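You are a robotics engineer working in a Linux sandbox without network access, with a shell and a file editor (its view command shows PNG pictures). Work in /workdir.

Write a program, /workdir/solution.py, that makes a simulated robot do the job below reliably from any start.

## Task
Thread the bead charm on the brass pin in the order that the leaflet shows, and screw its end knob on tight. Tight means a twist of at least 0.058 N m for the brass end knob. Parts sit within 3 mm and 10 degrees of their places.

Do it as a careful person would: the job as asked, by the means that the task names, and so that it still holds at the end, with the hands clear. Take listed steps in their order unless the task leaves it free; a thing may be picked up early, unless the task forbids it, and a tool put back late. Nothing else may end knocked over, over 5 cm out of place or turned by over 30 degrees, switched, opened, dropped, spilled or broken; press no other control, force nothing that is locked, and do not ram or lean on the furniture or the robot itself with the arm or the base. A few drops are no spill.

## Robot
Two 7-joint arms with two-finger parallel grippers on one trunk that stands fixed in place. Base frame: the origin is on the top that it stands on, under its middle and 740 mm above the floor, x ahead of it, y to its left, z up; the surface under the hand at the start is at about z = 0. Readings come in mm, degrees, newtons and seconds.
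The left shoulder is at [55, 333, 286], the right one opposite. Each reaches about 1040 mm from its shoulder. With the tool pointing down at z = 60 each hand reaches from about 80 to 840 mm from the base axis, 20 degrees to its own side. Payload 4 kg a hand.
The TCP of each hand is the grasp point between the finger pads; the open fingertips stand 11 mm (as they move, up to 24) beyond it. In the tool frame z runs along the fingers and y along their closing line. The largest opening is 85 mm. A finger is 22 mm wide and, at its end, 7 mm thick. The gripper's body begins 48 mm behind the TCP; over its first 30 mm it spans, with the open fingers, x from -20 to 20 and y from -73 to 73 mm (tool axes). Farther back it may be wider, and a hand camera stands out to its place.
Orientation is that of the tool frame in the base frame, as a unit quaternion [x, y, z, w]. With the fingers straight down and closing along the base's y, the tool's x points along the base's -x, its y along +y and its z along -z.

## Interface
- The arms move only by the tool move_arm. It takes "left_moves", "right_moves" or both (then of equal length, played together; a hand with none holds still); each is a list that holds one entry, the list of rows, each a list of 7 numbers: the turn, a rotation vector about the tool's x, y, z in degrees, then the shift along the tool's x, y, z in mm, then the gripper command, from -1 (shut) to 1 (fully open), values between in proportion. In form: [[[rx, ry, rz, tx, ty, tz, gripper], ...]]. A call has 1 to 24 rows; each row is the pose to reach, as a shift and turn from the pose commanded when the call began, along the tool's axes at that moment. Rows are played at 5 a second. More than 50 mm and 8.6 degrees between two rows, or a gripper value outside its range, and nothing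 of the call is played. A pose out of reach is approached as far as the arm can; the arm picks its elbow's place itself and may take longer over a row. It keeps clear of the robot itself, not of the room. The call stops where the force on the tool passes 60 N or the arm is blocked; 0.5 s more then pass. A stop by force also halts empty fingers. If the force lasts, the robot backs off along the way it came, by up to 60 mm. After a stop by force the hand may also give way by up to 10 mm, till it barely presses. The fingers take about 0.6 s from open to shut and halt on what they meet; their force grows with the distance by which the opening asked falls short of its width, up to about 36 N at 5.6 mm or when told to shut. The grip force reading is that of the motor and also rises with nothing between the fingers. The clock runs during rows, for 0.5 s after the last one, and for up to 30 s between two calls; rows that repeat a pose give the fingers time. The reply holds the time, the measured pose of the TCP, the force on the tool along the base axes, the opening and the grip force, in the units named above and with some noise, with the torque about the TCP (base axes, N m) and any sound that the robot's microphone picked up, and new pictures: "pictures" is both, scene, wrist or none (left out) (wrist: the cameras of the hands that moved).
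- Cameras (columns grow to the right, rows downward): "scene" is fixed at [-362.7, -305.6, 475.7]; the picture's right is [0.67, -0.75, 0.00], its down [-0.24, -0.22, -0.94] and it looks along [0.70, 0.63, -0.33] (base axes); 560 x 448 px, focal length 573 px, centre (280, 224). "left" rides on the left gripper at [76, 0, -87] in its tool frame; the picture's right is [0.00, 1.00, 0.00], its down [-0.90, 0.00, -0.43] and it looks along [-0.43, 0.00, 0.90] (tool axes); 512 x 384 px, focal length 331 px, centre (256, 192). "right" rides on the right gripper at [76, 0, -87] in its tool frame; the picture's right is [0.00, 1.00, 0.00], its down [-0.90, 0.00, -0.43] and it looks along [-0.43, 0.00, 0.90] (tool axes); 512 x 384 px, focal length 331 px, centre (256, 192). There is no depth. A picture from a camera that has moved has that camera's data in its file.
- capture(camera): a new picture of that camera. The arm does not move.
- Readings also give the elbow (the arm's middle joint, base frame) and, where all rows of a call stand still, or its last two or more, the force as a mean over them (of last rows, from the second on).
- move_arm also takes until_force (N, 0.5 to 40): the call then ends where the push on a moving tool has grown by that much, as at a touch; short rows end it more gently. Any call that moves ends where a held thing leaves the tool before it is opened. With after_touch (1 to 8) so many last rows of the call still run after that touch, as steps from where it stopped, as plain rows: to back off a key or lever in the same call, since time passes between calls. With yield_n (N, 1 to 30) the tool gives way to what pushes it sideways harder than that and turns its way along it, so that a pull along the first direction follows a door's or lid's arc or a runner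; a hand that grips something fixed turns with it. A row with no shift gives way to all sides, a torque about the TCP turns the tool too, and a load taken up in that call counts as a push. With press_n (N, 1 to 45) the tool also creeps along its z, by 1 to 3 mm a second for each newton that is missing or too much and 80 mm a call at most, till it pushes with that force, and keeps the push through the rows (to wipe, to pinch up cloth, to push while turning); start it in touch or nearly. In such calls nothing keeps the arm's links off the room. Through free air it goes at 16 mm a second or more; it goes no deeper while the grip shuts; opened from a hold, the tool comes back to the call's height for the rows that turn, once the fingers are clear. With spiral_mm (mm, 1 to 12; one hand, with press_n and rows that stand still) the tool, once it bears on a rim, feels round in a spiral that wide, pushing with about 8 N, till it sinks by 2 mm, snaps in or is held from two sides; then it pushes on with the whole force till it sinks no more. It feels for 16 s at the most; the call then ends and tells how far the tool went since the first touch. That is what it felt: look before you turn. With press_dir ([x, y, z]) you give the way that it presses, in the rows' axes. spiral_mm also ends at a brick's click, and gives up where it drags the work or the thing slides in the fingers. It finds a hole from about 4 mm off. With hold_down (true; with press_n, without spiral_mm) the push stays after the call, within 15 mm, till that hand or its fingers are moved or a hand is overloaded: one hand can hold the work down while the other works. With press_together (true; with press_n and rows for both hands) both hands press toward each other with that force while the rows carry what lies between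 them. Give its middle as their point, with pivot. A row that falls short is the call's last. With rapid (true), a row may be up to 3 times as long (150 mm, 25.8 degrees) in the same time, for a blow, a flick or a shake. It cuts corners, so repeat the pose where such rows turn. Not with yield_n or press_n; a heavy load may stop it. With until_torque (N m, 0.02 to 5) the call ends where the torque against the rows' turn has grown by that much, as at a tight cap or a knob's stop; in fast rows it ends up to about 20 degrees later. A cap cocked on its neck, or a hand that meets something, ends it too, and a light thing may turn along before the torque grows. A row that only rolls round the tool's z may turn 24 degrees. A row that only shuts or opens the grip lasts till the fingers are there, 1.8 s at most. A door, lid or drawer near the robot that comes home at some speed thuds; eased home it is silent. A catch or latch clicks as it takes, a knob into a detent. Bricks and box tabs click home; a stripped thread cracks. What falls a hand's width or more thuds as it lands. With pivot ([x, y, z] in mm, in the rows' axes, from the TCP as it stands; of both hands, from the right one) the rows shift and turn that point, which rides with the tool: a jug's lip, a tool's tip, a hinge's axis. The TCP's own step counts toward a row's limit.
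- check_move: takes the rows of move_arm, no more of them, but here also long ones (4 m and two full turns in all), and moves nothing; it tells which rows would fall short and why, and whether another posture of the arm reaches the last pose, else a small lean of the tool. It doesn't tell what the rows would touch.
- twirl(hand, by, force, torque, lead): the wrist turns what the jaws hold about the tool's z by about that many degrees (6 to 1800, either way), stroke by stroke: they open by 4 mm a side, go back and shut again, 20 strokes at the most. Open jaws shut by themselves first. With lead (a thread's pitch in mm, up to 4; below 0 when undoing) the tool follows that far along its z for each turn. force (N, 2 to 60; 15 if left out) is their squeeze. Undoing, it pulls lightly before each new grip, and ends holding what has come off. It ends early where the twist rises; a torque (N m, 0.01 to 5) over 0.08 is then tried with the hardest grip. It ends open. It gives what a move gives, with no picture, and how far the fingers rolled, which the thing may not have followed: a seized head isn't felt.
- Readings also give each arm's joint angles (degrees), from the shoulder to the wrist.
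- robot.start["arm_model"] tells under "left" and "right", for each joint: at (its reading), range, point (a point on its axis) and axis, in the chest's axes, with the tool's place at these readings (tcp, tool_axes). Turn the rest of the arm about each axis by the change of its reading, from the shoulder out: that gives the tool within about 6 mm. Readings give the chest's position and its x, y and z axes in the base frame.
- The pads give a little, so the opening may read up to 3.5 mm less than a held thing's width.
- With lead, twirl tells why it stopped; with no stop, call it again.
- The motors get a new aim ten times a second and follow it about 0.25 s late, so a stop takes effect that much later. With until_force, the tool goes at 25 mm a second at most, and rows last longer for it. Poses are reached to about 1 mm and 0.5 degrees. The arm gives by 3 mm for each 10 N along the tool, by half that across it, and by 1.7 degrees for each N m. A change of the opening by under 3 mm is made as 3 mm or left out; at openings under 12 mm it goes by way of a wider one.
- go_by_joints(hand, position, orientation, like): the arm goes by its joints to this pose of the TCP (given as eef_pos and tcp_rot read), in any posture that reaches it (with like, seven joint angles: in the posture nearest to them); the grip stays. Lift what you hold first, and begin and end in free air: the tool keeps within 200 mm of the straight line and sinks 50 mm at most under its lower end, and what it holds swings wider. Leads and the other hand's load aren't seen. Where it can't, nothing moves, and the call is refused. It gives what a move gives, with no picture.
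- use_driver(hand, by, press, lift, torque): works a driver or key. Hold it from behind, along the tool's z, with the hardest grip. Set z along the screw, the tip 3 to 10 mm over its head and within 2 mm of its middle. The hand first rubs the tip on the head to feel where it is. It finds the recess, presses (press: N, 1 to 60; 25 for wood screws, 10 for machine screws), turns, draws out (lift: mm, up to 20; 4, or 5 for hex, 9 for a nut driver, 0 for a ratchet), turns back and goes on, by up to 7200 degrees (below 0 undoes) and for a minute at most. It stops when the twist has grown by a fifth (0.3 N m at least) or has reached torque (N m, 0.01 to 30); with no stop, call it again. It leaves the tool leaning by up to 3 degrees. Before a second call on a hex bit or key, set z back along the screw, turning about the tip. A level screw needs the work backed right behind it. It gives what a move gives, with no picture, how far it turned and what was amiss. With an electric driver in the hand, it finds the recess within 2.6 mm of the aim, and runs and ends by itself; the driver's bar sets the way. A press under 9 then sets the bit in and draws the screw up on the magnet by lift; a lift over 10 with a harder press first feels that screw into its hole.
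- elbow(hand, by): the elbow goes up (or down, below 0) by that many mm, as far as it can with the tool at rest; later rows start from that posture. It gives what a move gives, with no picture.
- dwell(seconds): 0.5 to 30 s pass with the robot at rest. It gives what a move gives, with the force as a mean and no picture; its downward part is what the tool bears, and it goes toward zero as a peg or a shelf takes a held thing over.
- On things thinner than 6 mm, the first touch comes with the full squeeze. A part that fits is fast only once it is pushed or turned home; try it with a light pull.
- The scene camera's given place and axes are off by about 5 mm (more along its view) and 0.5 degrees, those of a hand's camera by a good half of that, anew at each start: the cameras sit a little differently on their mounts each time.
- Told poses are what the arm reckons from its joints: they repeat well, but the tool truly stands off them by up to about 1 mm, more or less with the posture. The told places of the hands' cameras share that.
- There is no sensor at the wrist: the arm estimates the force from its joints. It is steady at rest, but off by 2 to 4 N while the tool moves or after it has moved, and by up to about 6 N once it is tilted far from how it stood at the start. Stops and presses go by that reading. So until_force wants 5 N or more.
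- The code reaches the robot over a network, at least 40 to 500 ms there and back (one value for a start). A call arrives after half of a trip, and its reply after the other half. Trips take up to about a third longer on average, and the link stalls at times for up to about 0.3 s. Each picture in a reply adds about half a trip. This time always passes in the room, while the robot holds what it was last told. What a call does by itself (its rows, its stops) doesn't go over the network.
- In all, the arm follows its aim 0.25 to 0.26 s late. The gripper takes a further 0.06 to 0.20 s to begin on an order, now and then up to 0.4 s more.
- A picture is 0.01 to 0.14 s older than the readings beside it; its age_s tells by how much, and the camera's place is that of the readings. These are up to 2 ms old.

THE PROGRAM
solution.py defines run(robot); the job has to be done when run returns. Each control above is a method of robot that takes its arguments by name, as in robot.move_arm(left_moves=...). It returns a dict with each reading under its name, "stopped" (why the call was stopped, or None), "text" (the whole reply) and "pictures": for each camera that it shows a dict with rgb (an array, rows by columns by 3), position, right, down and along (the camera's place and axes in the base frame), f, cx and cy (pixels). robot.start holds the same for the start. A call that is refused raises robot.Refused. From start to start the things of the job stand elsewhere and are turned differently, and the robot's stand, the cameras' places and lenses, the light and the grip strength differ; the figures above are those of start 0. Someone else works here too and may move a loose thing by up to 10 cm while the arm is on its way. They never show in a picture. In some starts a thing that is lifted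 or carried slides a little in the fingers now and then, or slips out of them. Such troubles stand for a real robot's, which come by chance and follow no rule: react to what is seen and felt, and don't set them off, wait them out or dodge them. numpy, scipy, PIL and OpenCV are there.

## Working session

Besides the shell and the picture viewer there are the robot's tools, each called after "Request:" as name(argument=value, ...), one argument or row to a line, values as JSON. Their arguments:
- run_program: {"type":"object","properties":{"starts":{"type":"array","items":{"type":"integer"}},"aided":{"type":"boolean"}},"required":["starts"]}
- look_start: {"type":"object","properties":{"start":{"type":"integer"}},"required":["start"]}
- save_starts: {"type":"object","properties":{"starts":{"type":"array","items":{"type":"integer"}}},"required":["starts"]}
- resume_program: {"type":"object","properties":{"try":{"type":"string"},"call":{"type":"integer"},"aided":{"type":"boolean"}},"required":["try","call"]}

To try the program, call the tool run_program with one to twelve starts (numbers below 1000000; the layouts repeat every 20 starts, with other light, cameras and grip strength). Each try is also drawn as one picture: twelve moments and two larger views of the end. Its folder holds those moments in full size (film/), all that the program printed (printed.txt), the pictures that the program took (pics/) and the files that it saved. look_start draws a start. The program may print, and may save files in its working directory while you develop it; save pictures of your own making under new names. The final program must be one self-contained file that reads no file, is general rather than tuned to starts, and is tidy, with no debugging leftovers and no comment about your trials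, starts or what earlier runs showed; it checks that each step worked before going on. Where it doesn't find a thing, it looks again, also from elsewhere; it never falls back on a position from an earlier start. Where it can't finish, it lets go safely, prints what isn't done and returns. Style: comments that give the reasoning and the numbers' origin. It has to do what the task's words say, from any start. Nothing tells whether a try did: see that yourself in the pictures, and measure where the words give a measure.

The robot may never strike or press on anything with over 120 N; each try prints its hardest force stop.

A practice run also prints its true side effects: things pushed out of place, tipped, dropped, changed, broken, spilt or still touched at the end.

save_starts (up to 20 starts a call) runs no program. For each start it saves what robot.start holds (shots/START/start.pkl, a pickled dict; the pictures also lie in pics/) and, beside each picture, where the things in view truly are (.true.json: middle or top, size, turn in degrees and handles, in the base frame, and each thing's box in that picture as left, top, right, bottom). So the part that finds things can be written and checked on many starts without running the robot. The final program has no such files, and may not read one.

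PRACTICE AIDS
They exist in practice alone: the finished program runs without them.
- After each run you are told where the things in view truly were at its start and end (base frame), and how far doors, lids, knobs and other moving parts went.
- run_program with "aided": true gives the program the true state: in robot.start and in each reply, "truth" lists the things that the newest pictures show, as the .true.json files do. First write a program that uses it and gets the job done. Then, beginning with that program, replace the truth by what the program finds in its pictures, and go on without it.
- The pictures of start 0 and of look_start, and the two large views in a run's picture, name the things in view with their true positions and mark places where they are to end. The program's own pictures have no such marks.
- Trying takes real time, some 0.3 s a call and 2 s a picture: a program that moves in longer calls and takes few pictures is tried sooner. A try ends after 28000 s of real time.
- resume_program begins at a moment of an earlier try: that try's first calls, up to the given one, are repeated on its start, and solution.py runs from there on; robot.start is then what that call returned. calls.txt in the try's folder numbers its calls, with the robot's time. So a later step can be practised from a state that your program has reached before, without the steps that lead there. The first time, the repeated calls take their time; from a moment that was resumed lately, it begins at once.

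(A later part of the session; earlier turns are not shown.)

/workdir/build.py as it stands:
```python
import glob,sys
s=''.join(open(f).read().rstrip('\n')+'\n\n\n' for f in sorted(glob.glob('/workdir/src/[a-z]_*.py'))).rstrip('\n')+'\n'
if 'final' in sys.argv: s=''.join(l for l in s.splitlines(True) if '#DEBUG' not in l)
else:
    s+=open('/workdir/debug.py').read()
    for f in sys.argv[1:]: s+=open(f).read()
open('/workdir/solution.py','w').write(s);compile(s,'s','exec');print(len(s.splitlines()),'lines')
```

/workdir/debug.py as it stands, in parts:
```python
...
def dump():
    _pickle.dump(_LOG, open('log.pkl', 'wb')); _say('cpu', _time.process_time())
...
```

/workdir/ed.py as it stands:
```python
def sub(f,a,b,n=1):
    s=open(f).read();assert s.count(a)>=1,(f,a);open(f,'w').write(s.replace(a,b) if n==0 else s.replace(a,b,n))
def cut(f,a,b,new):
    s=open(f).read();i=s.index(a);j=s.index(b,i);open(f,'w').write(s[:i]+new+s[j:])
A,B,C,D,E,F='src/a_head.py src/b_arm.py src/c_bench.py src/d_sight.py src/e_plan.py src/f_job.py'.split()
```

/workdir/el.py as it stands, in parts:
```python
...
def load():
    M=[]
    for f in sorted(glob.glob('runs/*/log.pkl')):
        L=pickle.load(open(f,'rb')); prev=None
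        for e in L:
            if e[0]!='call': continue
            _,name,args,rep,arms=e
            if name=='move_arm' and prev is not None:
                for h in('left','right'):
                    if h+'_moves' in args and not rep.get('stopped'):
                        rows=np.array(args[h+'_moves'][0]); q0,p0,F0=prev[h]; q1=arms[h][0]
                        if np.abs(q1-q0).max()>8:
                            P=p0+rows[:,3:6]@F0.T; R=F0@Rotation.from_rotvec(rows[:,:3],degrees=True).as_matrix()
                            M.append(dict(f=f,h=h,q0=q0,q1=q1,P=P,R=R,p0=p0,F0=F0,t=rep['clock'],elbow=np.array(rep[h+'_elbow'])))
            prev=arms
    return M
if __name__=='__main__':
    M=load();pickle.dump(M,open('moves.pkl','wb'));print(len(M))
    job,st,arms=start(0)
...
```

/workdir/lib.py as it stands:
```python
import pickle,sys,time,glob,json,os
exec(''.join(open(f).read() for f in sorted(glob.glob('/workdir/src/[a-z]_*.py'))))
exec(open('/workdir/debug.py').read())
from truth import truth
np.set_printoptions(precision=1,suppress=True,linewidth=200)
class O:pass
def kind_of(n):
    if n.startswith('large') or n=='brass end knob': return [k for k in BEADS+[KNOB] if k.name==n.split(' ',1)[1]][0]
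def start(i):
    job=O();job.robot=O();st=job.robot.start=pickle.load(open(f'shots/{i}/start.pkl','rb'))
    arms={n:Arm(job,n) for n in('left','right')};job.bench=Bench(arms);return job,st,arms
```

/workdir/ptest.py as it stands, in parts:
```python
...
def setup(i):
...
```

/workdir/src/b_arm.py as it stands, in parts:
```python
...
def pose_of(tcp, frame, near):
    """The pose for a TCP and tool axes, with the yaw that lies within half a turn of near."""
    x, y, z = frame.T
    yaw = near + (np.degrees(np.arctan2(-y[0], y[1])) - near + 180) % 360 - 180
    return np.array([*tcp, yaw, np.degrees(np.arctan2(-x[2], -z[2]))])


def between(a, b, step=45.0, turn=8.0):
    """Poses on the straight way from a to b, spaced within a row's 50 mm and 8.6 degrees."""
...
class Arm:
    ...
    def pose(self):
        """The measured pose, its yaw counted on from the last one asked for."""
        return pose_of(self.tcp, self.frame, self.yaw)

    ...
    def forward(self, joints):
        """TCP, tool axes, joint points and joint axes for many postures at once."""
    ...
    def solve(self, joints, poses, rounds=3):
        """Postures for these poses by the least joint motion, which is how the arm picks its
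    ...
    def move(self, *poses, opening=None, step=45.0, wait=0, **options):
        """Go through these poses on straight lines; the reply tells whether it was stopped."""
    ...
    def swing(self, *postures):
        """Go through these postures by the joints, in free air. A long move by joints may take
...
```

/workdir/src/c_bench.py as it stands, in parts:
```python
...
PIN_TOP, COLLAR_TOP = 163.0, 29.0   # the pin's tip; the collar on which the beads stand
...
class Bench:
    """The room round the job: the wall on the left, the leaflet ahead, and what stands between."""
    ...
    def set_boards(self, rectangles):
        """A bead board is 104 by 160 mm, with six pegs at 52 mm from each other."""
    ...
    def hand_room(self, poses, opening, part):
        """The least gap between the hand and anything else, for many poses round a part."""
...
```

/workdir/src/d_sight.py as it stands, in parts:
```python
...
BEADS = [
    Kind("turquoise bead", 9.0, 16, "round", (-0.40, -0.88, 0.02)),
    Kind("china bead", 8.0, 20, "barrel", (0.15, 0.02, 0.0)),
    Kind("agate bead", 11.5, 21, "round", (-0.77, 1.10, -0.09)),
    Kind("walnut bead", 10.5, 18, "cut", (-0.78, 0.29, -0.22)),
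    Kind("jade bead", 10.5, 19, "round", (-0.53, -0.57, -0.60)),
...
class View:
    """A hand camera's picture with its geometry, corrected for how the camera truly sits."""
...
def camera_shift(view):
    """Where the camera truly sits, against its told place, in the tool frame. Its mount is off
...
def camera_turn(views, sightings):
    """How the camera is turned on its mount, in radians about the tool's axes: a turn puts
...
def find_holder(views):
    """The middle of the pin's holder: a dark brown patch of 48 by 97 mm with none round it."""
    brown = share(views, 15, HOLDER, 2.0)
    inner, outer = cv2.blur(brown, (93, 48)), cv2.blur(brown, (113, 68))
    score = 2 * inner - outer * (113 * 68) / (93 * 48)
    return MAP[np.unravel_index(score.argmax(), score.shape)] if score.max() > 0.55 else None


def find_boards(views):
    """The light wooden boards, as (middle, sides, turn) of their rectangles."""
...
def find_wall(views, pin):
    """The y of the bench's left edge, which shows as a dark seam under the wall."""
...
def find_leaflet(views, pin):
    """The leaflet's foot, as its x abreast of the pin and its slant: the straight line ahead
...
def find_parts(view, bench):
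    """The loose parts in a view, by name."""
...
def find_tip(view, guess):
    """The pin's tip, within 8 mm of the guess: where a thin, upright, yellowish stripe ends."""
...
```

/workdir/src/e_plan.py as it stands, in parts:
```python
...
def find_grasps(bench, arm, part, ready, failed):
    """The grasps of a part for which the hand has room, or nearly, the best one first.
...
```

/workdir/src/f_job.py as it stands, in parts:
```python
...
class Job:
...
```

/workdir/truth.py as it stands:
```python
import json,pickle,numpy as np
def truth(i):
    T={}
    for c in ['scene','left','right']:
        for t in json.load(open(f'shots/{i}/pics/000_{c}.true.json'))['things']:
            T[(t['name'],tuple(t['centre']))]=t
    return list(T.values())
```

```bash
cd /workdir && python3 - <<'EOF'
from ed import *
sub('el.py',"q0,p0,F0=prev[h]; q1=arms[h][0]","q0,p0,F0=arms[h]; q1=np.array(rep[h+'_joint angles'])")
EOF
time python3 el.py
```

```text
2378
[[-175. -126. -175.    2. -175. -117. -175.]
 [ 175.  126.  175.  145.  175.  117.  175.]] [ -61.5  -30.   -33.5  113.3  -16.1   92.5 -148.8] [ 51.   27.9  -0.2  78.1   0.1  74.  128.7]
left 1973 [  1.4   2.6   5.1   8.7  40.3 308.8]
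right 405 [2.4 3.7 5.3 6.1 7.6 8.5]
024_start20 606 [  0.   3.  -2. 104. -26.  73.  96.] -> [-75. -36. -79. 100. -14.  73. -55.] pred [  -5.   12.  -60.  100.   35.   83. -114.] [-161. -253.  -73.]
023_start20 598 [  2.   3.  -0. 105. -26.  73.  96.] -> [-74. -35. -80. 100. -13.  72. -56.] pred [  -3.   12.  -58.  100.   35.   83. -113.] [-160. -245.  -70.]
018_start20 604 [  2.   3.   0. 105. -27.  73.  96.] -> [-75. -34. -81. 100. -13.  72. -57.] pred [  -3.   12.  -58.  100.   35.   83. -114.] [-158. -243.  -67.]
023_start20 838 [ 48.   8.  -3. 114.   1.  55.  -3.] -> [ 19.  50. -24. 110. -45.  46. 141.] pred [ 32.  46.  -5. 110. -57.  56. 151.] [ 42.  55. -17.]
023_start20 793 [ 47.  10.  -3. 112.   1.  56.  -9.] -> [ 18.  44. -26. 109. -43.  50. 135.] pred [ 31.  41.  -7. 110. -54.  59. 145.] [ 40.  52. -15.]
015_start24 262 [ 29.  24.  26. 139. -41.  31. -27.] -> [  4.  28.  18. 141. -57.  38. -14.] pred [ 20.  31.  40. 141. -62.  49.  -6.] [-15.  62.  15.]
021_start34 321 [  53.    4.   26.  119.   -3.   57. -116.] -> [ 10.  45.   5. 100. -19.  69. -13.] pred [ 20.  46.  21. 101. -28.  73.  -3.] [ 6. 54.  7.]
021_start34 171 [  0.   5.   8. 131. -43.  58. -54.] -> [  47.   39.   17.  101.  -16.   43. -112.] pred [  36.   38.   -0.  101.    0.   41. -126.] [-30. -42.  -3.]
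021_start30 251 [ -3.   3.  -6. 127. -31.  54. -73.] -> [  55.   38.   -0.  100.    0.   41. -145.] pred [  44.   40.  -17.  100.   16.   43. -159.] [-41. -27.   6.]
018_start20 891 [  6.   3.   4. 105. -26.  73.  96.] -> [ 54.  34.   9. 112.   8.  45.  38.] pred [ 42.  35.  -8. 112.  20.  47.  26.] [-36. -33.   1.]
018_start20 1162 [  7.   3.   5. 105. -26.  73.  96.] -> [ 54.  35.   9. 112.   8.  45.  38.] pred [ 42.  35.  -8. 112.  20.  47.  26.] [-34. -34.  -1.]
018_start20 1182 [ 59.  42.   9. 102.  14.  60.  29.] -> [ 14.  32. -23. 107. -41.  65. 130.] pred [ 26.  29.  -6. 108. -47.  71. 136.] [25. 38. -7.]
018_start20 1096 [  6.   3.   4. 105. -26.  73.  96.] -> [ 53.  34.   7. 112.   9.  45.  37.] pred [ 42.  35.  -8. 112.  20.  47.  26.] [-34. -30.   1.]
018_start20 824 [  6.   3.   4. 105. -26.  73.  96.] -> [ 53.  34.   7. 113.   9.  44.  37.] pred [ 42.  35.  -8. 112.  20.  47.  26.] [-33. -30.   1.]
015_start24 275 [  4.  28.  18. 140. -56.  39. -15.] -> [  71.   50.   12.   83.    2.   58. -133.] pred [  63.   50.   -2.   82.   14.   59. -143.] [-40. -18.  -0.]
015_start20 172 [ -3.   2. -13. 125. -24.  52. -84.] -> [  32.   40.    1.   97.   -1.   43. -121.] pred [  23.   41.  -13.   97.   13.   44. -132.] [-22. -37.   3.]
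025_start29 90 [  1.   3.  -0. 105. -26.  73.  96.] -> [ 45.  29.   4. 121.   3.  33.  46.] pred [ 34.  30. -11. 120.  16.  35.  33.] [-29. -32.   2.]
019_start24 270 [  9.  29.  25. 139. -55.  42. -12.] -> [  71.   47.   18.   88.  -11.   52. -130.] pred [  63.   47.    5.   88.    1.   51. -140.] [-37. -21.  -5.]
015_start25 83 [ -2.   6.  33. 102. -24.  88. 129.] -> [ 29.  24. -29. 140.  32.  27.   4.] pred [ 42.  22. -12. 140.  19.  23.  19.] [33. 22. -7.]
024_start20 734 [ 55.   8.   5. 115.  -1.  55.   5.] -> [  99.   54.    9.   91.   29.   63. -142.] pred [  92.   53.   -2.   91.   37.   67. -149.] [-40.   2.  -2.]
024_start20 851 [106.  47.  22.  99.  22.  52.  54.] -> [ 42.  30.  11.  97. -37.  83. 142.] pred [ 53.  31.  26.  98. -42.  87. 147.] [23. 32.  4.]
021_start34 356 [  6.   6.  15. 131. -44.  59. -53.] -> [  61.   28.    7.  119.   -6.   33. -140.] pred [  49.   29.   -8.  119.    7.   33. -153.] [-32. -24.   0.]
020_start21 329 [ 11.   2.  20. 128. -30.  58. -62.] -> [  44.   36.   20.  108.  -18.   39. -104.] pred [  35.   35.    7.  108.   -7.   38. -114.] [-19. -35.  -5.]
020_start27 88 [  2.   4.   0. 104. -26.  73.  95.] -> [ 52.  37.   1. 104.  -1.  39.  39.] pred [ 43.  38. -12. 104.  12.  40.  28.] [-31. -24.   3.]
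021_start31 561 [ 65.   1.  36. 136. -51.  16.  68.] -> [ 39.  52.  14. 102. -67.  63. 153.] pred [ 46.  53.  24. 103. -72.  70. 156.] [20. 32.  8.]
021_start31 83 [  0.   3.  -2. 104. -26.  73.  95.] -> [ 54.  35.  -3. 108.   3.  37.  31.] pred [ 45.  36. -16. 108.  15.  38.  20.] [-32. -21.   4.]
023_start20 738 [ 76.  40. -18. 107.  49.  51.  42.] -> [ 16.  44. -32.  86. -18.  86. 130.] pred [ 23.  42. -20.  86. -24.  88. 136.] [ 24.  26. -13.]
024_start20 670 [ 57.  24. -19.  96.  21.  51. -46.] -> [  76.   36.   -2.  119.   85.   20. -122.] pred [  68.   37.  -13.  119.   88.   28. -124.] [-37.  -7.   4.]
024_start20 708 [ 58.  38. -18. 105.  17.  40.  64.] -> [76. 42. -7. 97. 27. 55. 39.] pred [ 69.  43. -18.  97.  34.  59.  33.] [-36.  -4.   7.]
024_start20 820 [ 102.   33.    9.   92.   32.   76. -127.] -> [ 68.  36.  -3. 106.   2.  39. -92.] pred [ 76.  36.  10. 107.  -9.  38. -81.] [34. 11. -0.]
024_start20 805 [ 44.  53.  -8.  85. -25.  72. -36.] -> [  98.   20.   11.  115.   38.   65. -130.] pred [  83.   20.   -8.  114.   43.   69. -135.] [-36.   1.   1.]
020_start21 159 [  1.   1.   4. 126. -24.  56. -73.] -> [  30.   37.    9.  103.   -9.   41. -105.] pred [  22.   37.   -3.  103.    3.   40. -116.] [-14. -33.  -1.]
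020_start23 277 [ -3.   1.  -0. 126. -24.  56. -73.] -> [  27.   35.    6.  107.   -6.   38. -107.] pred [  19.   36.   -6.  106.    5.   38. -117.] [-14. -32.   1.]
020_start21 300 [ 24.   2.  34. 128. -31.  59. -62.] -> [ -6.  28.  22. 141. -56.  40. -11.] pred [  3.  30.  34. 141. -59.  46.  -6.] [-14.  32.   6.]
019_start22 388 [ -7.   4.   6. 127. -31.  60. -58.] -> [ 26.  33.  11. 112. -11.  36. -98.] pred [  18.   33.   -1.  112.    1.   35. -109.] [-11. -33.  -1.]
025_start29 342 [  77.    5.   52.  120.   -5.   57. -112.] -> [ 39.  31.  27. 121. -26.  34. -64.] pred [ 47.  33.  38. 122. -35.  36. -54.] [10. 30.  8.]
023_start20 891 [ 74.  49. -20.  90.  39.  70.  26.] -> [ -1.  35. -39. 108. -31.  62. 123.] pred [  6.  32. -29. 108. -36.  66. 129.] [ 16.  26. -10.]
024_start20 882 [103.  31.  14.  92.  27.  72.  59.] -> [ 72.  36.   3. 106.  -3.  39.  93.] pred [ 79.  36.  14. 107. -13.  39. 102.] [30. 10.  1.]
025_start38 86 [  2.   3.  -0. 104. -26.  73.  96.] -> [ -3.  30. -20. 139.   5.  38. -21.] pred [  5.  28. -10. 139.  -2.  38. -12.] [ 9. 29. -5.]
024_start20 867 [ 48.  47.   5.  99. -46.  63. 147.] -> [105.  22.  22. 108.  29.  64.  60.] pred [ 94.  22.   7. 107.  34.  67.  54.] [-30.  -1.  -2.]
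real	0m28.431s
user	0m28.465s
sys	0m0.153s
```

```bash
cd /workdir && cat > el2.py <<'EOF'
from lib import *
from scipy.optimize import least_squares
M=[m for m in pickle.load(open('moves.pkl','rb')) if m['h']=='left']
job,st,arms=start(0);a=arms['left']
def pack(M):
    n=max(len(m['P']) for m in M)
    P=np.array([np.r_[m['P'],np.repeat(m['P'][-1:],n-len(m['P']),0)] for m in M]);R=np.array([np.r_[m['R'],np.repeat(m['R'][-1:],n-len(m['R']),0)] for m in M])
    return np.array([m['q0'] for m in M]),np.array([m['q1'] for m in M]),P,R,np.array([len(m['P']) for m in M])
def sim(D,w=np.ones(7),damp=1e-3,rounds=3,scale=300,null=None,trace=False):
    q0,q1,P,R,n=D;q=q0.copy();T=[]
    for k in range(P.shape[1]):
        act=k<n
        if not act.any():break
        j=q[act]
        for r in range(rounds):
            tcp,fr,pts,ax=a.forward(j)
            miss=np.c_[(P[act,k]-tcp)/scale,Rotation.from_matrix(R[act,k]@fr.transpose(0,2,1)).as_rotvec()]
            J=np.concatenate([np.cross(ax,tcp[:,None]-pts)/scale,ax],2)
            Jw=J*w[:,None]
            G=J.transpose(0,2,1)@Jw+damp*np.eye(6)
            step=np.degrees(Jw@np.linalg.solve(G,miss[...,None]))[...,0]
            if null is not None and r==0:
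                z=null(j,q0[act]); step+=z-(Jw@np.linalg.solve(G,J.transpose(0,2,1)@z[...,None]))[...,0]
            j=j+step/np.maximum(1,np.abs(step).max(1,keepdims=True)/20)
        q[act]=j;T.append(q.copy())
    return (q,np.array(T)) if trace else q
def err(D,q): return a.forward(q)[2][:,3]-a.forward(D[1])[2][:,3]
def rep(name,D,q):
    e=np.linalg.norm(err(D,q),axis=1);print(name,np.percentile(e,[50,75,90,95,99,100]),'mean',np.minimum(e,60).mean().round(2),flush=True)
if __name__=='__main__':
    D=pack(M);q=sim(D);rep('base',D,q);e=np.linalg.norm(err(D,q),axis=1)
    rng=np.random.default_rng(0)
    S=[m for m,x in zip(M,e) if (6<x<100) or rng.random()<.08];print(len(S));DS=pack(S);rep('base sub',DS,sim(DS))
    for damp in (1e-4,1e-2,3e-2): rep(f'damp{damp}',DS,sim(DS,damp=damp,rounds=6))
    f=lambda x:err(DS,sim(DS,w=np.exp(np.r_[x,0]))).ravel()
    r=least_squares(f,np.zeros(6),loss='soft_l1',f_scale=5,max_nfev=12,diff_step=None,x_scale=1);print(np.exp(r.x).round(2).tolist());rep('weights',D,sim(D,w=np.exp(np.r_[r.x,0])))
EOF
time python3 el2.py
```

```text
base [  1.4   2.6   5.1   8.7  40.3 308.8] mean 3.03
302
base sub [  6.1  11.4  35.6  43.2  66.7 308.8] mean 10.61
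damp0.0001 [  6.1  12.3  35.7  43.2  66.7 309. ] mean 10.67
damp0.01 [  5.4   9.5  34.7  42.7  66.6 307.7] mean 10.22
damp0.03 [  4.1   9.6  33.5  42.   66.5 307.6] mean 9.79
[1.46, 1.46, 0.94, 0.94, 0.54, 0.58]
weights [  2.    4.7  10.4  16.9  30.3 319.4] mean 4.33
real	0m7.458s
user	0m7.414s
sys	0m0.148s
```

```bash
cd /workdir && cat > x4.py <<'EOF'


def run(robot):
    try:
        job = Job(robot); L = job.left; L.yaw = 180; job.right.yaw = -100; job.right_at = "park"
        A = np.array([23.9, -12.1, -2.5, 118.2, 13.7, 52.0, -33.2])
        def show(tag, poses):
            q = L.joints[None]; last = L.pose
            for g in poses:
                for p in between(last, g, 10, 2): q, pts, sh = L.solve(q, p[None])
                last = g
            t0 = _LAST.get('clock', 0)
            r = L.move(*poses)
            print(tag, np.round(L.pose[3]), 'pred', np.round(q[0], 1), 'got', L.joints, 'err', np.round(L.forward(L.joints[None])[2][0, 3] - pts[0, 3]), round(r['clock'] - t0, 1), r['stopped'])
        P = lambda yaw: np.array([381, 233, 330, yaw, -25.0])
        L.swing(A); print(L.joints)
        for y in np.arange(172.5, 89, -7.5): show('single', [P(y)])
        L.swing(A); print(L.joints)
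        show('whole', [P(90)])
        L.swing(A); print(L.joints)
        for y in (150, 120, 90): show('third', [P(y)])
        L.swing(A); print(L.joints)
        for y in (150, 120, 90): show('slow', [P(v) for v in np.arange(y + 28, y - 1, -2)])
    finally:
        dump()
EOF
python3 build.py x4.py; sed -n 14,24p runs/026_start1005/calls.txt
```

```text
1586 lines
14 37.2 s go_by_joints
15 39.9 s go_by_joints
16 42.4 s go_by_joints
17 43.4 s move_arm
18 43.7 s capture
19 45.3 s move_arm
20 45.6 s capture
21 50.0 s move_arm
22 50.3 s capture
23 54.5 s move_arm
24 54.9 s capture
```

Request:
resume_program(
  try="026_start1005",
  call=15,
)

```text
start 1005: the program ran to its end; ended at 100 s after 29 calls; force stops 0; side effects: none; picture: runs/028_start1005/film.png
truly, at the start (base frame, mm): large turquoise bead middle [212.0, 161.0, 8.0], turned 125.0 degrees; large china bead middle [395.0, 599.0, 10.0], turned 152.0 degrees; large agate bead middle [272.0, 437.0, 11.0], turned 133.0 degrees; large walnut bead middle [206.0, 256.0, 9.0], turned 150.0 degrees; large amber bead middle [194.0, 336.0, 9.0], turned -141.0 degrees; large obsidian bead middle [436.0, 253.0, 18.0], turned 60.0 degrees; brass end knob middle [324.0, 427.0, 16.0], turned 4.0 degrees; crank handle middle [315.0, -32.0, 40.0], turned -90.0 degrees; bobbin spindle middle [315.0, 14.0, 47.0], turned -90.0 degrees; drive wheel middle [421.0, -32.0, 26.0], turned -90.0 degrees; bare white bobbin middle [315.0, -78.0, 33.0], turned -90.0 degrees; spooler parts board middle [355.0, -32.0, 12.0], turned -90.0 degrees; axle thumb nut middle [258.0, 16.0, 19.0], turned -90.0 degrees; brass bead pin middle [320.0, 383.0, 86.0], turned -90.0 degrees; large amethyst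 bead middle [382.0, 544.0, 19.0], turned -90.0 degrees; large quartz bead middle [304.0, 244.0, 21.0], turned -63.0 degrees
truly, at the end (base frame, mm): large turquoise bead middle [212.0, 161.0, 8.0], turned 125.0 degrees; large china bead middle [395.0, 599.0, 10.0], turned 152.0 degrees; large agate bead middle [272.0, 437.0, 11.0], turned 133.0 degrees; large walnut bead middle [206.0, 256.0, 9.0], turned 150.0 degrees; large jade bead middle [229.0, 622.0, 10.0], turned 122.0 degrees; large amber bead middle [194.0, 336.0, 9.0], turned -141.0 degrees; large obsidian bead middle [436.0, 253.0, 18.0], turned 60.0 degrees; brass end knob middle [324.0, 427.0, 16.0], turned 4.0 degrees; large quartz bead middle [304.0, 244.0, 21.0], turned -63.0 degrees; brass bead pin middle [320.0, 383.0, 86.0], turned -90.0 degrees; leaflet middle [619.0, -287.0, 133.0], turned -90.0 degrees; bead board middle [362.0, 244.0, 8.0], turned -63.0 degrees; bare white bobbin middle [315.0, -78.0, 33.0], turned -90.0 degrees; leaflet middle [590.0, 395.0, 133.0], turned -91.0 degrees; crank handle middle [315.0, -32.0, 40.0], turned -90.0 degrees; drive wheel middle [421.0, -32.0, 26.0], turned -90.0 degrees
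19.2   8.5  50.2 -11.3] err [ 4.  6. -0.] 1.0 None
single 157.0 pred [ 40.2 -15.1  20.  119.6   5.1  49.7   0.4] got [ 42.5 -15.4  21.8 119.6   5.8  49.9  -0.2] err [ 2.  4. -1.] 1.1 None
single 150.0 pred [ 45.7 -15.7  27.5 119.3   2.6  50.2  11.2] got [ 47.8 -16.1  28.8 119.4   3.6  50.    9.8] err [ 2.  4. -1.] 1.0 None
single 142.0 pred [ 51.7 -16.3  35.1 118.7   0.4  51.4  21.5] got [ 54.4 -16.8  36.7 118.6   1.8  51.5  20.2] err [ 3.  6. -1.] 1.1 None
single 135.0 pred [ 58.7 -17.   43.2 117.7  -1.1  53.   31. ] got [ 58.2 -16.9  42.6 117.6  -0.9  53.1  30.7] err [-1. -1.  0.] 1.0 None
single 128.0 pred [ 63.1 -16.7  49.7 116.4  -3.8  55.2  41.7] got [ 63.  -16.5  49.9 116.3  -4.2  55.2  42. ] err [ 0. -2.  0.] 1.0 None
single 120.0 pred [ 68.1 -16.2  56.7 114.7  -6.2  57.8  52. ] got [ 67.8 -16.1  56.6 114.8  -6.4  58.   52.2] err [-0. -1.  0.] 1.0 None
single 113.0 pred [ 73.8 -15.6  64.1 112.9  -8.2  60.9  61.9] got [ 73.3 -15.4  63.7 112.9  -8.2  60.8  62. ] err [-1. -1.  0.] 1.1 None
single 105.0 pred [ 80.6 -14.9  72.5 110.8  -9.7  64.2  71. ] got [ 81.4 -15.5  72.9 110.8  -9.3  64.1  70.7] err [ 1.  4. -1.] 1.0 None
single 98.0 pred [ 89.9 -16.2  80.9 108.6  -8.7  67.2  77.1] got [ 89.2 -16.1  80.4 108.7  -8.7  66.9  76.9] err [-1. -1.  0.] 1.0 None
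single 90.0 pred [ 98.3 -18.7  87.1 106.2  -6.3  70.1  81.3] got [ 98.7 -18.6  87.4 106.2  -6.2  70.2  81.5] err [ 1. -1.  0.] 1.0 None
[ 25.  -12.3  -1.5 118.5  14.2  51.7 -33.4]
whole 90.0 pred [ 47.    3.1  56.9 105.9 -27.8  78.5 107.1] got [100.2 -22.6  84.4 105.9  -1.7  69.8  75.3] err [ 13. 166. -29.] 3.3 None
[ 24.7 -12.2  -1.9 118.5  14.2  51.8 -33.7]
third 150.0 pred [ 35.3 -14.4  20.1 119.1  -2.   50.3  16.3] got [ 52.3 -16.9  31.9 119.3   5.6  50.4   8. ] err [12. 34. -5.] 1.6 None
third 120.0 pred [ 71.5 -17.8  58.2 114.8  -3.7  57.6  49.2] got [ 70.3 -16.9  57.8 114.5  -4.8  58.1  50.5] err [-1. -7.  2.] 1.7 None
third 90.0 pred [ 99.2 -21.3  85.1 106.2  -3.3  69.7  77.7] got [ 99.7 -22.2  84.8 106.2  -2.5  69.5  76.6] err [ 2.  6. -2.] 1.6 None
[ 25.2 -12.1  -1.6 118.1  14.1  52.3 -33.9]
slow 150.0 pred [ 35.5 -14.4  20.3 119.1  -1.9  50.2  16.2] got [ 35.2 -14.4  20.4 119.1  -2.3  50.1  16.9] err [-0. -0. -0.] 3.8 None
slow 120.0 pred [ 45.6 -10.   42.1 114.5 -16.3  59.9  63.4] got [ 44.8 -10.1  41.2 114.7 -16.4  59.5  63.5] err [-1. -0. -0.] 3.8 None
slow 90.0 pred [ 44.6   3.   54.2 105.9 -27.7  78.3 106.8] got [ 42.9   3.5  53.  105.6 -28.   78.9 107.2] err [ 3. -2. -0.] 3.9 None
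```

```bash
cd /workdir && cat > el3.py <<'EOF'
from el2 import *
D=pack(M);q,T=sim(D,trace=True);e=np.linalg.norm(err(D,q),axis=1)
S=np.abs(np.diff(np.r_[D[0][None],T],axis=0)).max(0)
mx=S.max(1)
for lo,hi in ((0,5),(5,7),(7,8),(8,9),(9,10),(10,11),(11,12),(12,14),(14,99)):
    k=(mx>=lo)&(mx<hi);print(lo,hi,k.sum(),np.percentile(e[k],[50,90,99,100]))
for i in np.argsort(-e*(mx<11))[:14]: print(M[i]['f'][5:-8],int(M[i]['t']),np.round(e[i]),np.round(S[i],1),np.round(D[0][i]),np.round(D[1][i]),np.round(q[i]))
EOF
python3 el3.py
```

```text
0 5 277 [1.4 4.3 7.  7.3]
5 7 236 [ 1.7  3.8  5.8 14.8]
7 8 738 [0.9 2.3 4.7 8.3]
8 9 232 [ 1.6  4.  11.  12.5]
9 10 168 [ 1.9  4.9 10.7 11.3]
10 11 107 [ 2.1  8.  12.5 13.5]
11 12 104 [ 3.9  8.5 25.  65.9]
12 14 48 [ 13.4  45.8 299.  300.5]
14 99 63 [ 15.1  43.5 161.6 308.8]
015_start20 40 15.0 [1.3 6.  2.5 3.6 2.4 5.1 3.3] [-22.  -0. -42. 107.  -0.  73. -20.] [-26. -24. -36. 120. -11.  55.  -6.] [-22. -23. -33. 121.  -9.  54.  -9.]
018_start20 564 13.0 [ 7.7  2.9  7.7  3.4  2.3  4.5 10.3] [-22. -23. -33. 121.  -9.  54.  -9.] [-94. -45. -84.  87. -20.  93. -82.] [-94. -43. -86.  87. -19.  93. -84.]
025_start37 47 13.0 [8.8 2.3 6.1 2.5 2.2 2.6 7.5] [-21. -22. -33. 121.  -9.  54.  -9.] [-102.  -27.  -85.  101.   -3.   74.  -73.] [-102.  -26.  -86.  102.   -2.   73.  -75.]
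024_start20 562 12.0 [ 7.7  2.9  7.7  3.4  2.3  4.5 10.3] [-22. -23. -33. 121.  -9.  54.  -9.] [-94. -45. -84.  86. -20.  94. -82.] [-94. -44. -86.  86. -19.  93. -83.]
025_start39 50 12.0 [ 7.7  2.9  7.7  3.4  2.3  4.5 10.4] [-21. -23. -33. 121.  -9.  54.  -8.] [-94. -45. -84.  87. -20.  94. -82.] [-94. -44. -86.  87. -19.  93. -84.]
019_start25 42 12.0 [8.9 2.4 6.2 2.5 2.2 2.6 7.5] [-21. -23. -33. 121.  -9.  54.  -8.] [-103.  -28.  -86.  101.   -4.   74.  -73.] [-103.  -26.  -87.  101.   -2.   73.  -75.]
021_start31 685 11.0 [6.9 5.2 6.2 4.  6.2 6.7 8.5] [ 36.  34.  47. 129. -28.  46.  42.] [ 92.  15.  93. 127. -36.  60. -68.] [ 92.  14.  92. 127. -34.  59. -70.]
020_start21 43 11.0 [7.3 2.6 6.8 2.9 2.1 4.1 9.6] [-22. -23. -33. 121.  -9.  54.  -8.] [-94. -42. -83.  92. -17.  88. -78.] [-95. -41. -85.  91. -16.  88. -80.]
023_start20 562 11.0 [ 7.6  2.9  7.6  3.4  2.3  4.5 10.3] [-22. -23. -33. 121.  -9.  54.  -9.] [-94. -45. -84.  86. -20.  94. -82.] [-94. -43. -86.  87. -19.  93. -84.]
020_start23 44 11.0 [7.4 2.6 6.8 2.9 2.1 4.1 9.6] [-21. -23. -34. 120.  -8.  54.  -9.] [-95. -42. -83.  91. -17.  89. -79.] [-95. -40. -85.  91. -15.  88. -81.]
025_start38 43 11.0 [ 7.7  3.   7.7  3.4  2.3  4.5 10.4] [-22. -22. -34. 120.  -8.  54.  -9.] [-94. -45. -84.  86. -20.  94. -82.] [-94. -43. -86.  87. -18.  93. -84.]
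019_start22 44 10.0 [7.3 2.6 6.8 2.9 2.  4.1 9.6] [-22. -23. -34. 121.  -9.  54.  -9.] [-94. -42. -83.  92. -17.  89. -79.] [-94. -41. -84.  92. -16.  88. -80.]
025_start36 42 10.0 [5.9 2.1 5.9 2.2 1.6 3.7 9.3] [-21. -23. -33. 121.  -9.  54.  -8.] [-85. -43. -75.  98. -16.  89. -78.] [-84. -41. -76.  98. -15.  89. -79.]
021_start33 45 10.0 [7.3 2.5 6.7 2.9 2.  4.  9.5] [-22. -23. -33. 121.  -9.  54.  -9.] [-95. -42. -83.  92. -17.  88. -78.] [-95. -41. -84.  92. -16.  88. -80.]
```

```bash
cd /workdir && cat > rp.py <<'EOF'
from lib import *
from PIL import Image
_j,_st,_arms=start(0)
_p=_st['pictures']['left'];_a=_arms['left']
CAM=_a.frame.T@np.array([_p['right'],_p['down'],_p['along']]).T; EYE=_a.frame.T@(np.array(_p['position'])-_a.tcp)
def pic(run,name,width=85.2,shift=np.zeros(3),turn=np.zeros(3)):
    p=json.load(open(f'runs/{run}/pics/{name}.json'));p['rgb']=np.array(Image.open(f'runs/{run}/pics/{name}.png').convert('RGB'))
    a=O();a.frame=Rotation.from_matrix(np.array([p['right'],p['down'],p['along']]).T@CAM.T).as_matrix();a.tcp=np.array(p['position'])-a.frame@EYE
    a.width=width;a.camera_shift=shift;a.camera_turn=turn
    return View(p,a)
def names(run,hand='left'): return sorted(os.path.basename(f)[:-5] for f in glob.glob(f'runs/{run}/pics/*_{hand}.json'))
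def survey(run):
    N=names(run);sh=camera_shift(pic(run,N[0]));sh=np.zeros(3) if sh is None else sh
    b=Bench(_arms)
    for k in range(1,5):
        b.pin=find_holder([pic(run,N[k],shift=sh)])
        if b.pin is not None: break
    V=[pic(run,n,shift=sh) for n in N[k+1:k+4]]
    b.wall,b.leaflet=find_wall(V,b.pin),find_leaflet(V,b.pin)
    def m(): b.pin=find_holder(V);b.set_boards(find_boards(V))
    m();turn=camera_turn(V,[find_parts(v,b) for v in V])
    for v in V:v.turn(turn)
    m();return b,V,sh,turn
if __name__=='__main__':
    print(EYE)
    for run in sys.argv[1:]:
        b,V,sh,turn=survey(run);print(run,b.pin,b.wall,b.leaflet,sh,np.degrees(turn),[find_tip(v,np.append(b.pin,PIN_TOP)) for v in V])
EOF
python3 rp.py 026_start100{0,1,2,3,4,5,6,7,8,9}
```

```text
[ 75.7   0.  -86.9]
026_start1000 [322. 184.] 444.0 (np.float64(520.0), np.float64(0.040000000000000174)) [-2.   0.5  2.8] [-0.1 -0.2 -0.1] [array([319.9, 182.3, 163.7]), array([319.4, 181.2, 163.9]), array([320.1, 181.9, 163.2])]
026_start1001 [322. 230.] 493.0 (np.float64(535.0), np.float64(0.010000000000000148)) [-0.9 -1.7  1. ] [ 0.1 -0.2 -0. ] [array([320.1, 232.1, 163.2]), array([321. , 232.2, 163.3]), array([320.9, 232. , 163.5])]
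026_start1002 [323. 231.] 492.0 (np.float64(510.0), np.float64(0.09000000000000022)) [-1.5 -1.6  1.7] [0.1 0.  0. ] [array([320.9, 233.1, 163.2]), array([321.5, 233. , 163.5]), array([321.4, 232.7, 163.5])]
026_start1003 [323. 232.] 497.0 (np.float64(522.0), np.float64(-0.00999999999999987)) [ 0.6 -0.2 -8.4] [-0.1 -0.4  0. ] [array([321.3, 232.9, 163.3]), array([322.5, 232.8, 163.2]), array([321.8, 232.3, 163.3])]
026_start1004 [272. 184.] 446.0 (np.float64(441.0), np.float64(0.010000000000000148)) [1.7 1.2 0.5] [-0.1 -0.2 -0. ] [array([270. , 183.6, 163.5]), array([270.6, 183.7, 163.5]), array([270.6, 183.4, 163.2])]
026_start1005 [321. 380.] 643.0 (np.float64(495.0), np.float64(0.020000000000000157)) [-4.   1.4  0.8] [-0.1 -0.5 -0.2] [array([319.1, 382.2, 163.2]), array([319.7, 382.3, 163.5]), array([319.3, 381.9, 163.6])]
026_start1006 [271. 286.] 544.0 (np.float64(471.0), np.float64(0.05000000000000018)) [ 0.1 -3.   3. ] [ 0.3 -0.1  0. ] [array([270.1, 284.1, 163.4]), array([270. , 283.3, 163.3]), array([269.7, 283.8, 163. ])]
026_start1007 [321. 181.] 443.0 (np.float64(528.0), np.float64(0.030000000000000165)) [2.3 1.6 1.5] [-0.  -0.  -0.1] [array([319.1, 182.1, 163.2]), array([320. , 182.2, 163.3]), array([319.5, 182.4, 163.5])]
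026_start1008 [321. 280.] 544.0 (np.float64(532.0), np.float64(1.3877787807814457e-16)) [ 2.4  1.6 -5.9] [ 0.4 -0.3  0.2] [array([319.7, 282.4, 163.1]), array([319.7, 282.1, 163.5]), array([319.4, 281.6, 163.5])]
026_start1009 [321. 184.] 445.0 (np.float64(496.0), np.float64(-0.00999999999999987)) [ 0.2 -0.9  3. ] [-0.  -0.2 -0. ] [array([319. , 183.9, 163.4]), array([321., 184., 163.]), array([319.7, 184.1, 163.3])]
```

```bash
cd /workdir && cat > kg.py <<'EOF'
from ptest import *
job=setup(5);b=job.bench;b.stack=156;L=job.left
for k in BEADS[:7]: b.parts.pop(k.name,None)
part=b.parts['end knob'];print(part,b.pin)
for pin in ((320,383),(321,380)):
    b.pin=np.array(pin,float)
    for arm in (job.left,job.right):
        G=find_grasps(b,arm,part,False,[]);print(pin,arm.name,len(G))
        b.pin=np.array([320,383.])
        for g in G[:12]: print('  ',np.round(g.pose,1),np.round(g.offset,1),'room %.1f true %.1f'%(g.room,b.hand_room(g.pose[None],g.opening,part)[0]))
        b.pin=np.array(pin,float)
        break
EOF
python3 kg.py
```

```text
Part(kind=Kind(name='end knob', radius=8.0, height=17, shape='knob', colour=(-0.57, 0.23, -0.83)), centre=array([324., 427.,  16.]), axis=array([0., 0., 1.]), score=1) [320. 383.]
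(320, 383) left 15
   [324.  436.7  35.8 270.   20. ] [-2.3  0.  21.9] room 1.5 true 1.5
   [324.  439.5  35.5 270.   15. ] [-7.   0.  22.1] room 2.9 true 2.9
   [326.2 439.3  35.5 260.   15. ] [-7.   0.  22.1] room 2.7 true 2.7
   [324.  437.1  35.5 270.   15. ] [-4.7  0.  21.5] room 0.5 true 0.5
   [325.7 436.9  35.5 260.   15. ] [-4.7  0.  21.5] room 0.3 true 0.3
   [321.8 439.3  35.5 280.   15. ] [-7.   0.  22.1] room 1.6 true 1.6
   [324.  436.3  35.9 270.   25. ] [ 0.   0.  21.9] room -0.5 true -0.5
   [324.  434.2  35.8 270.   20. ] [ 0.   0.  21.1] room -0.9 true -0.9
   [328.3 438.7  35.5 250.   15. ] [-7.   0.  22.1] room -0.5 true -0.5
   [322.3 436.9  35.5 280.   15. ] [-4.7  0.  21.5] room -0.8 true -0.8
   [319.7 438.7  35.5 290.   15. ] [-7.   0.  22.1] room -1.1 true -1.1
   [324.  434.6  35.5 270.   15. ] [-2.3  0.  20.8] room -1.9 true -1.9
(321, 380) left 31
   [324.  436.7  35.8 270.   20. ] [-2.3  0.  21.9] room 4.5 true 1.5
   [324.  434.2  35.8 270.   20. ] [ 0.   0.  21.1] room 2.1 true -0.9
   [324.  439.5  35.5 270.   15. ] [-7.   0.  22.1] room 5.9 true 2.9
   [324.  436.3  35.9 270.   25. ] [ 0.   0.  21.9] room 2.5 true -0.5
   [326.2 439.3  35.5 260.   15. ] [-7.   0.  22.1] room 5.7 true 2.7
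   [324.  437.1  35.5 270.   15. ] [-4.7  0.  21.5] room 3.5 true 0.5
   [325.7 436.9  35.5 260.   15. ] [-4.7  0.  21.5] room 3.3 true 0.3
   [321.8 439.3  35.5 280.   15. ] [-7.   0.  22.1] room 4.7 true 1.6
   [324.  435.7  35.7 270.   30. ] [ 2.3  0.  21.5] room 0.5 true -2.5
   [324.  433.7  35.9 270.   25. ] [ 2.3  0.  20.8] room -0.0 true -3.0
   [324.  434.6  35.5 270.   15. ] [-2.3  0.  20.8] room 1.1 true -1.9
   [325.3 434.5  35.5 260.   15. ] [-2.3  0.  20.8] room 0.9 true -1.9
```

```bash
cd /workdir && sed -n 225,335p runs/026_start1004/calls.txt | awk '{printf "%s %s %s | ", $1,$2,$4} NR%6==0{print ""}'; echo; python3 - <<'EOF'
from rp import *
run='026_start1004'
N=sorted(names(run)+names(run,'right'))
ims=[]
for n in N:
    v=pic(run,n)
    if int(n[:3])>270: print(n,np.round(v.tcp),np.round(pose_of(v.tcp,v.frame,180)[3:]))
EOF
```

```text
225 463.6 move_arm | 226 463.8 capture | 227 466.9 move_arm | 228 470.0 move_arm | 229 470.1 capture | 230 472.4 move_arm | 
231 474.4 move_arm | 232 475.9 move_arm | 233 477.1 move_arm | 234 478.3 move_arm | 235 479.6 move_arm | 236 480.4 move_arm | 
237 483.2 move_arm | 238 483.3 capture | 239 485.3 go_by_joints | 240 488.2 go_by_joints | 241 491.2 go_by_joints | 242 494.1 go_by_joints | 
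243 496.3 go_by_joints | 244 498.1 move_arm | 245 498.3 capture | 246 502.2 move_arm | 247 502.3 capture | 248 521.3 move_arm | 
249 521.5 capture | 250 528.0 move_arm | 251 529.0 move_arm | 252 529.1 capture | 253 532.3 move_arm | 254 534.2 move_arm | 
255 535.6 move_arm | 256 536.8 move_arm | 257 538.0 move_arm | 258 539.4 move_arm | 259 540.9 move_arm | 260 543.5 go_by_joints | 
261 546.6 go_by_joints | 262 549.7 go_by_joints | 263 552.7 go_by_joints | 264 554.9 go_by_joints | 265 558.8 move_arm | 266 558.9 capture | 
267 562.8 move_arm | 268 563.0 capture | 269 566.9 move_arm | 270 567.0 capture | 271 586.5 move_arm | 272 586.6 capture | 
273 592.4 move_arm | 274 595.7 move_arm | 275 595.8 capture | 276 599.9 move_arm | 277 601.8 move_arm | 278 603.2 move_arm | 
279 604.4 move_arm | 280 609.5 move_arm | 281 611.3 move_arm | 282 613.2 move_arm | 283 614.6 move_arm | 284 615.8 move_arm | 
285 617.1 move_arm | 286 618.6 move_arm | 287 623.3 move_arm | 288 623.4 capture | 289 625.2 move_arm | 290 627.2 move_arm | 
291 628.6 move_arm | 292 629.9 move_arm | 293 631.3 move_arm | 294 632.5 move_arm | 295 633.3 move_arm | 296 637.1 move_arm | 
297 637.3 capture | 298 639.3 go_by_joints | 299 642.2 go_by_joints | 300 645.1 go_by_joints | 301 648.0 go_by_joints | 302 650.3 go_by_joints | 
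303 652.1 move_arm | 304 652.2 capture | 305 656.1 move_arm | 306 656.3 capture | 307 670.3 move_arm | 308 670.4 capture | 
309 678.3 move_arm | 310 678.5 capture | 311 681.2 move_arm | 312 683.2 move_arm | 313 684.6 move_arm | 314 685.8 move_arm | 
315 690.5 move_arm | 316 693.9 move_arm | 317 694.7 move_arm | 318 698.1 move_arm | 319 698.2 capture | 320 698.4 capture | 
321 699.5 move_arm | 322 700.3 move_arm | 323 701.3 move_arm | 324 702.9 move_arm | 325 711.9 twirl | 326 716.5 move_arm | 
327 717.5 move_arm | 328 726.5 twirl | 329 731.1 move_arm | 330 732.3 move_arm | 331 741.6 twirl | 332 746.2 move_arm | 
333 747.3 move_arm | 334 756.5 twirl | 335 761.1 move_arm | 
277_left [332. 186. 329.] [270. -25.]
284_left [333. 185. 330.] [180. -25.]
286_left [333. 184. 330.] [ 90. -25.]
289_left [249. -59.  71.] [90. -0.]
292_left [257. -46.  71.] [ 54. -45.]
307_left [332. 185. 330.] [270. -25.]
309_left [333. 186. 331.] [180. -25.]
311_left [333. 184. 330.] [ 90. -25.]
314_left [247. -58.  71.] [90. -0.]
317_left [257. -47.  71.] [234.  40.]
331_left [233. -85.  70.] [210.  -0.]
340_left [332. 186. 330.] [270. -25.]
348_left [333. 185. 330.] [180. -25.]
350_left [334. 184. 330.] [ 90. -25.]
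352_left [333.  14. 330.] [ 90. -25.]
354_left [ 205. -142.   71.] [90. -0.]
364_left [272. 184. 209.] [270.  -0.]
365_right [268.  65. 152.] [282. -80.]
416_right [268.  65. 152.] [282. -80.]
```

```bash
cd /workdir && python3 - <<'EOF'
from rp import *
run='026_start1004'
N=sorted(names(run));print(N[-20:])
sel=[n for n in N if 255<int(n[:3])<275]+['289_left','292_left','314_left','317_left','331_left','354_left','364_left']
for n in sel:
    v=pic(run,n);print(n,np.round(v.tcp),np.round(pose_of(v.tcp,v.frame,180)[3:]))
a=[cv2.imread(f'runs/{run}/pics/{n}.png') for n in sel[-8:]]
cv2.imwrite('v/a.png',np.vstack([np.hstack(a[:4]),np.hstack(a[4:])]))
EOF
```

```text
['245_left', '254_left', '267_left', '277_left', '284_left', '286_left', '289_left', '292_left', '307_left', '309_left', '311_left', '314_left', '317_left', '331_left', '340_left', '348_left', '350_left', '352_left', '354_left', '364_left']
267_left [237. -71.  71.] [270.   0.]
289_left [249. -59.  71.] [90. -0.]
292_left [257. -46.  71.] [ 54. -45.]
314_left [247. -58.  71.] [90. -0.]
317_left [257. -47.  71.] [234.  40.]
331_left [233. -85.  70.] [210.  -0.]
354_left [ 205. -142.   71.] [90. -0.]
364_left [272. 184. 209.] [270.  -0.]
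```

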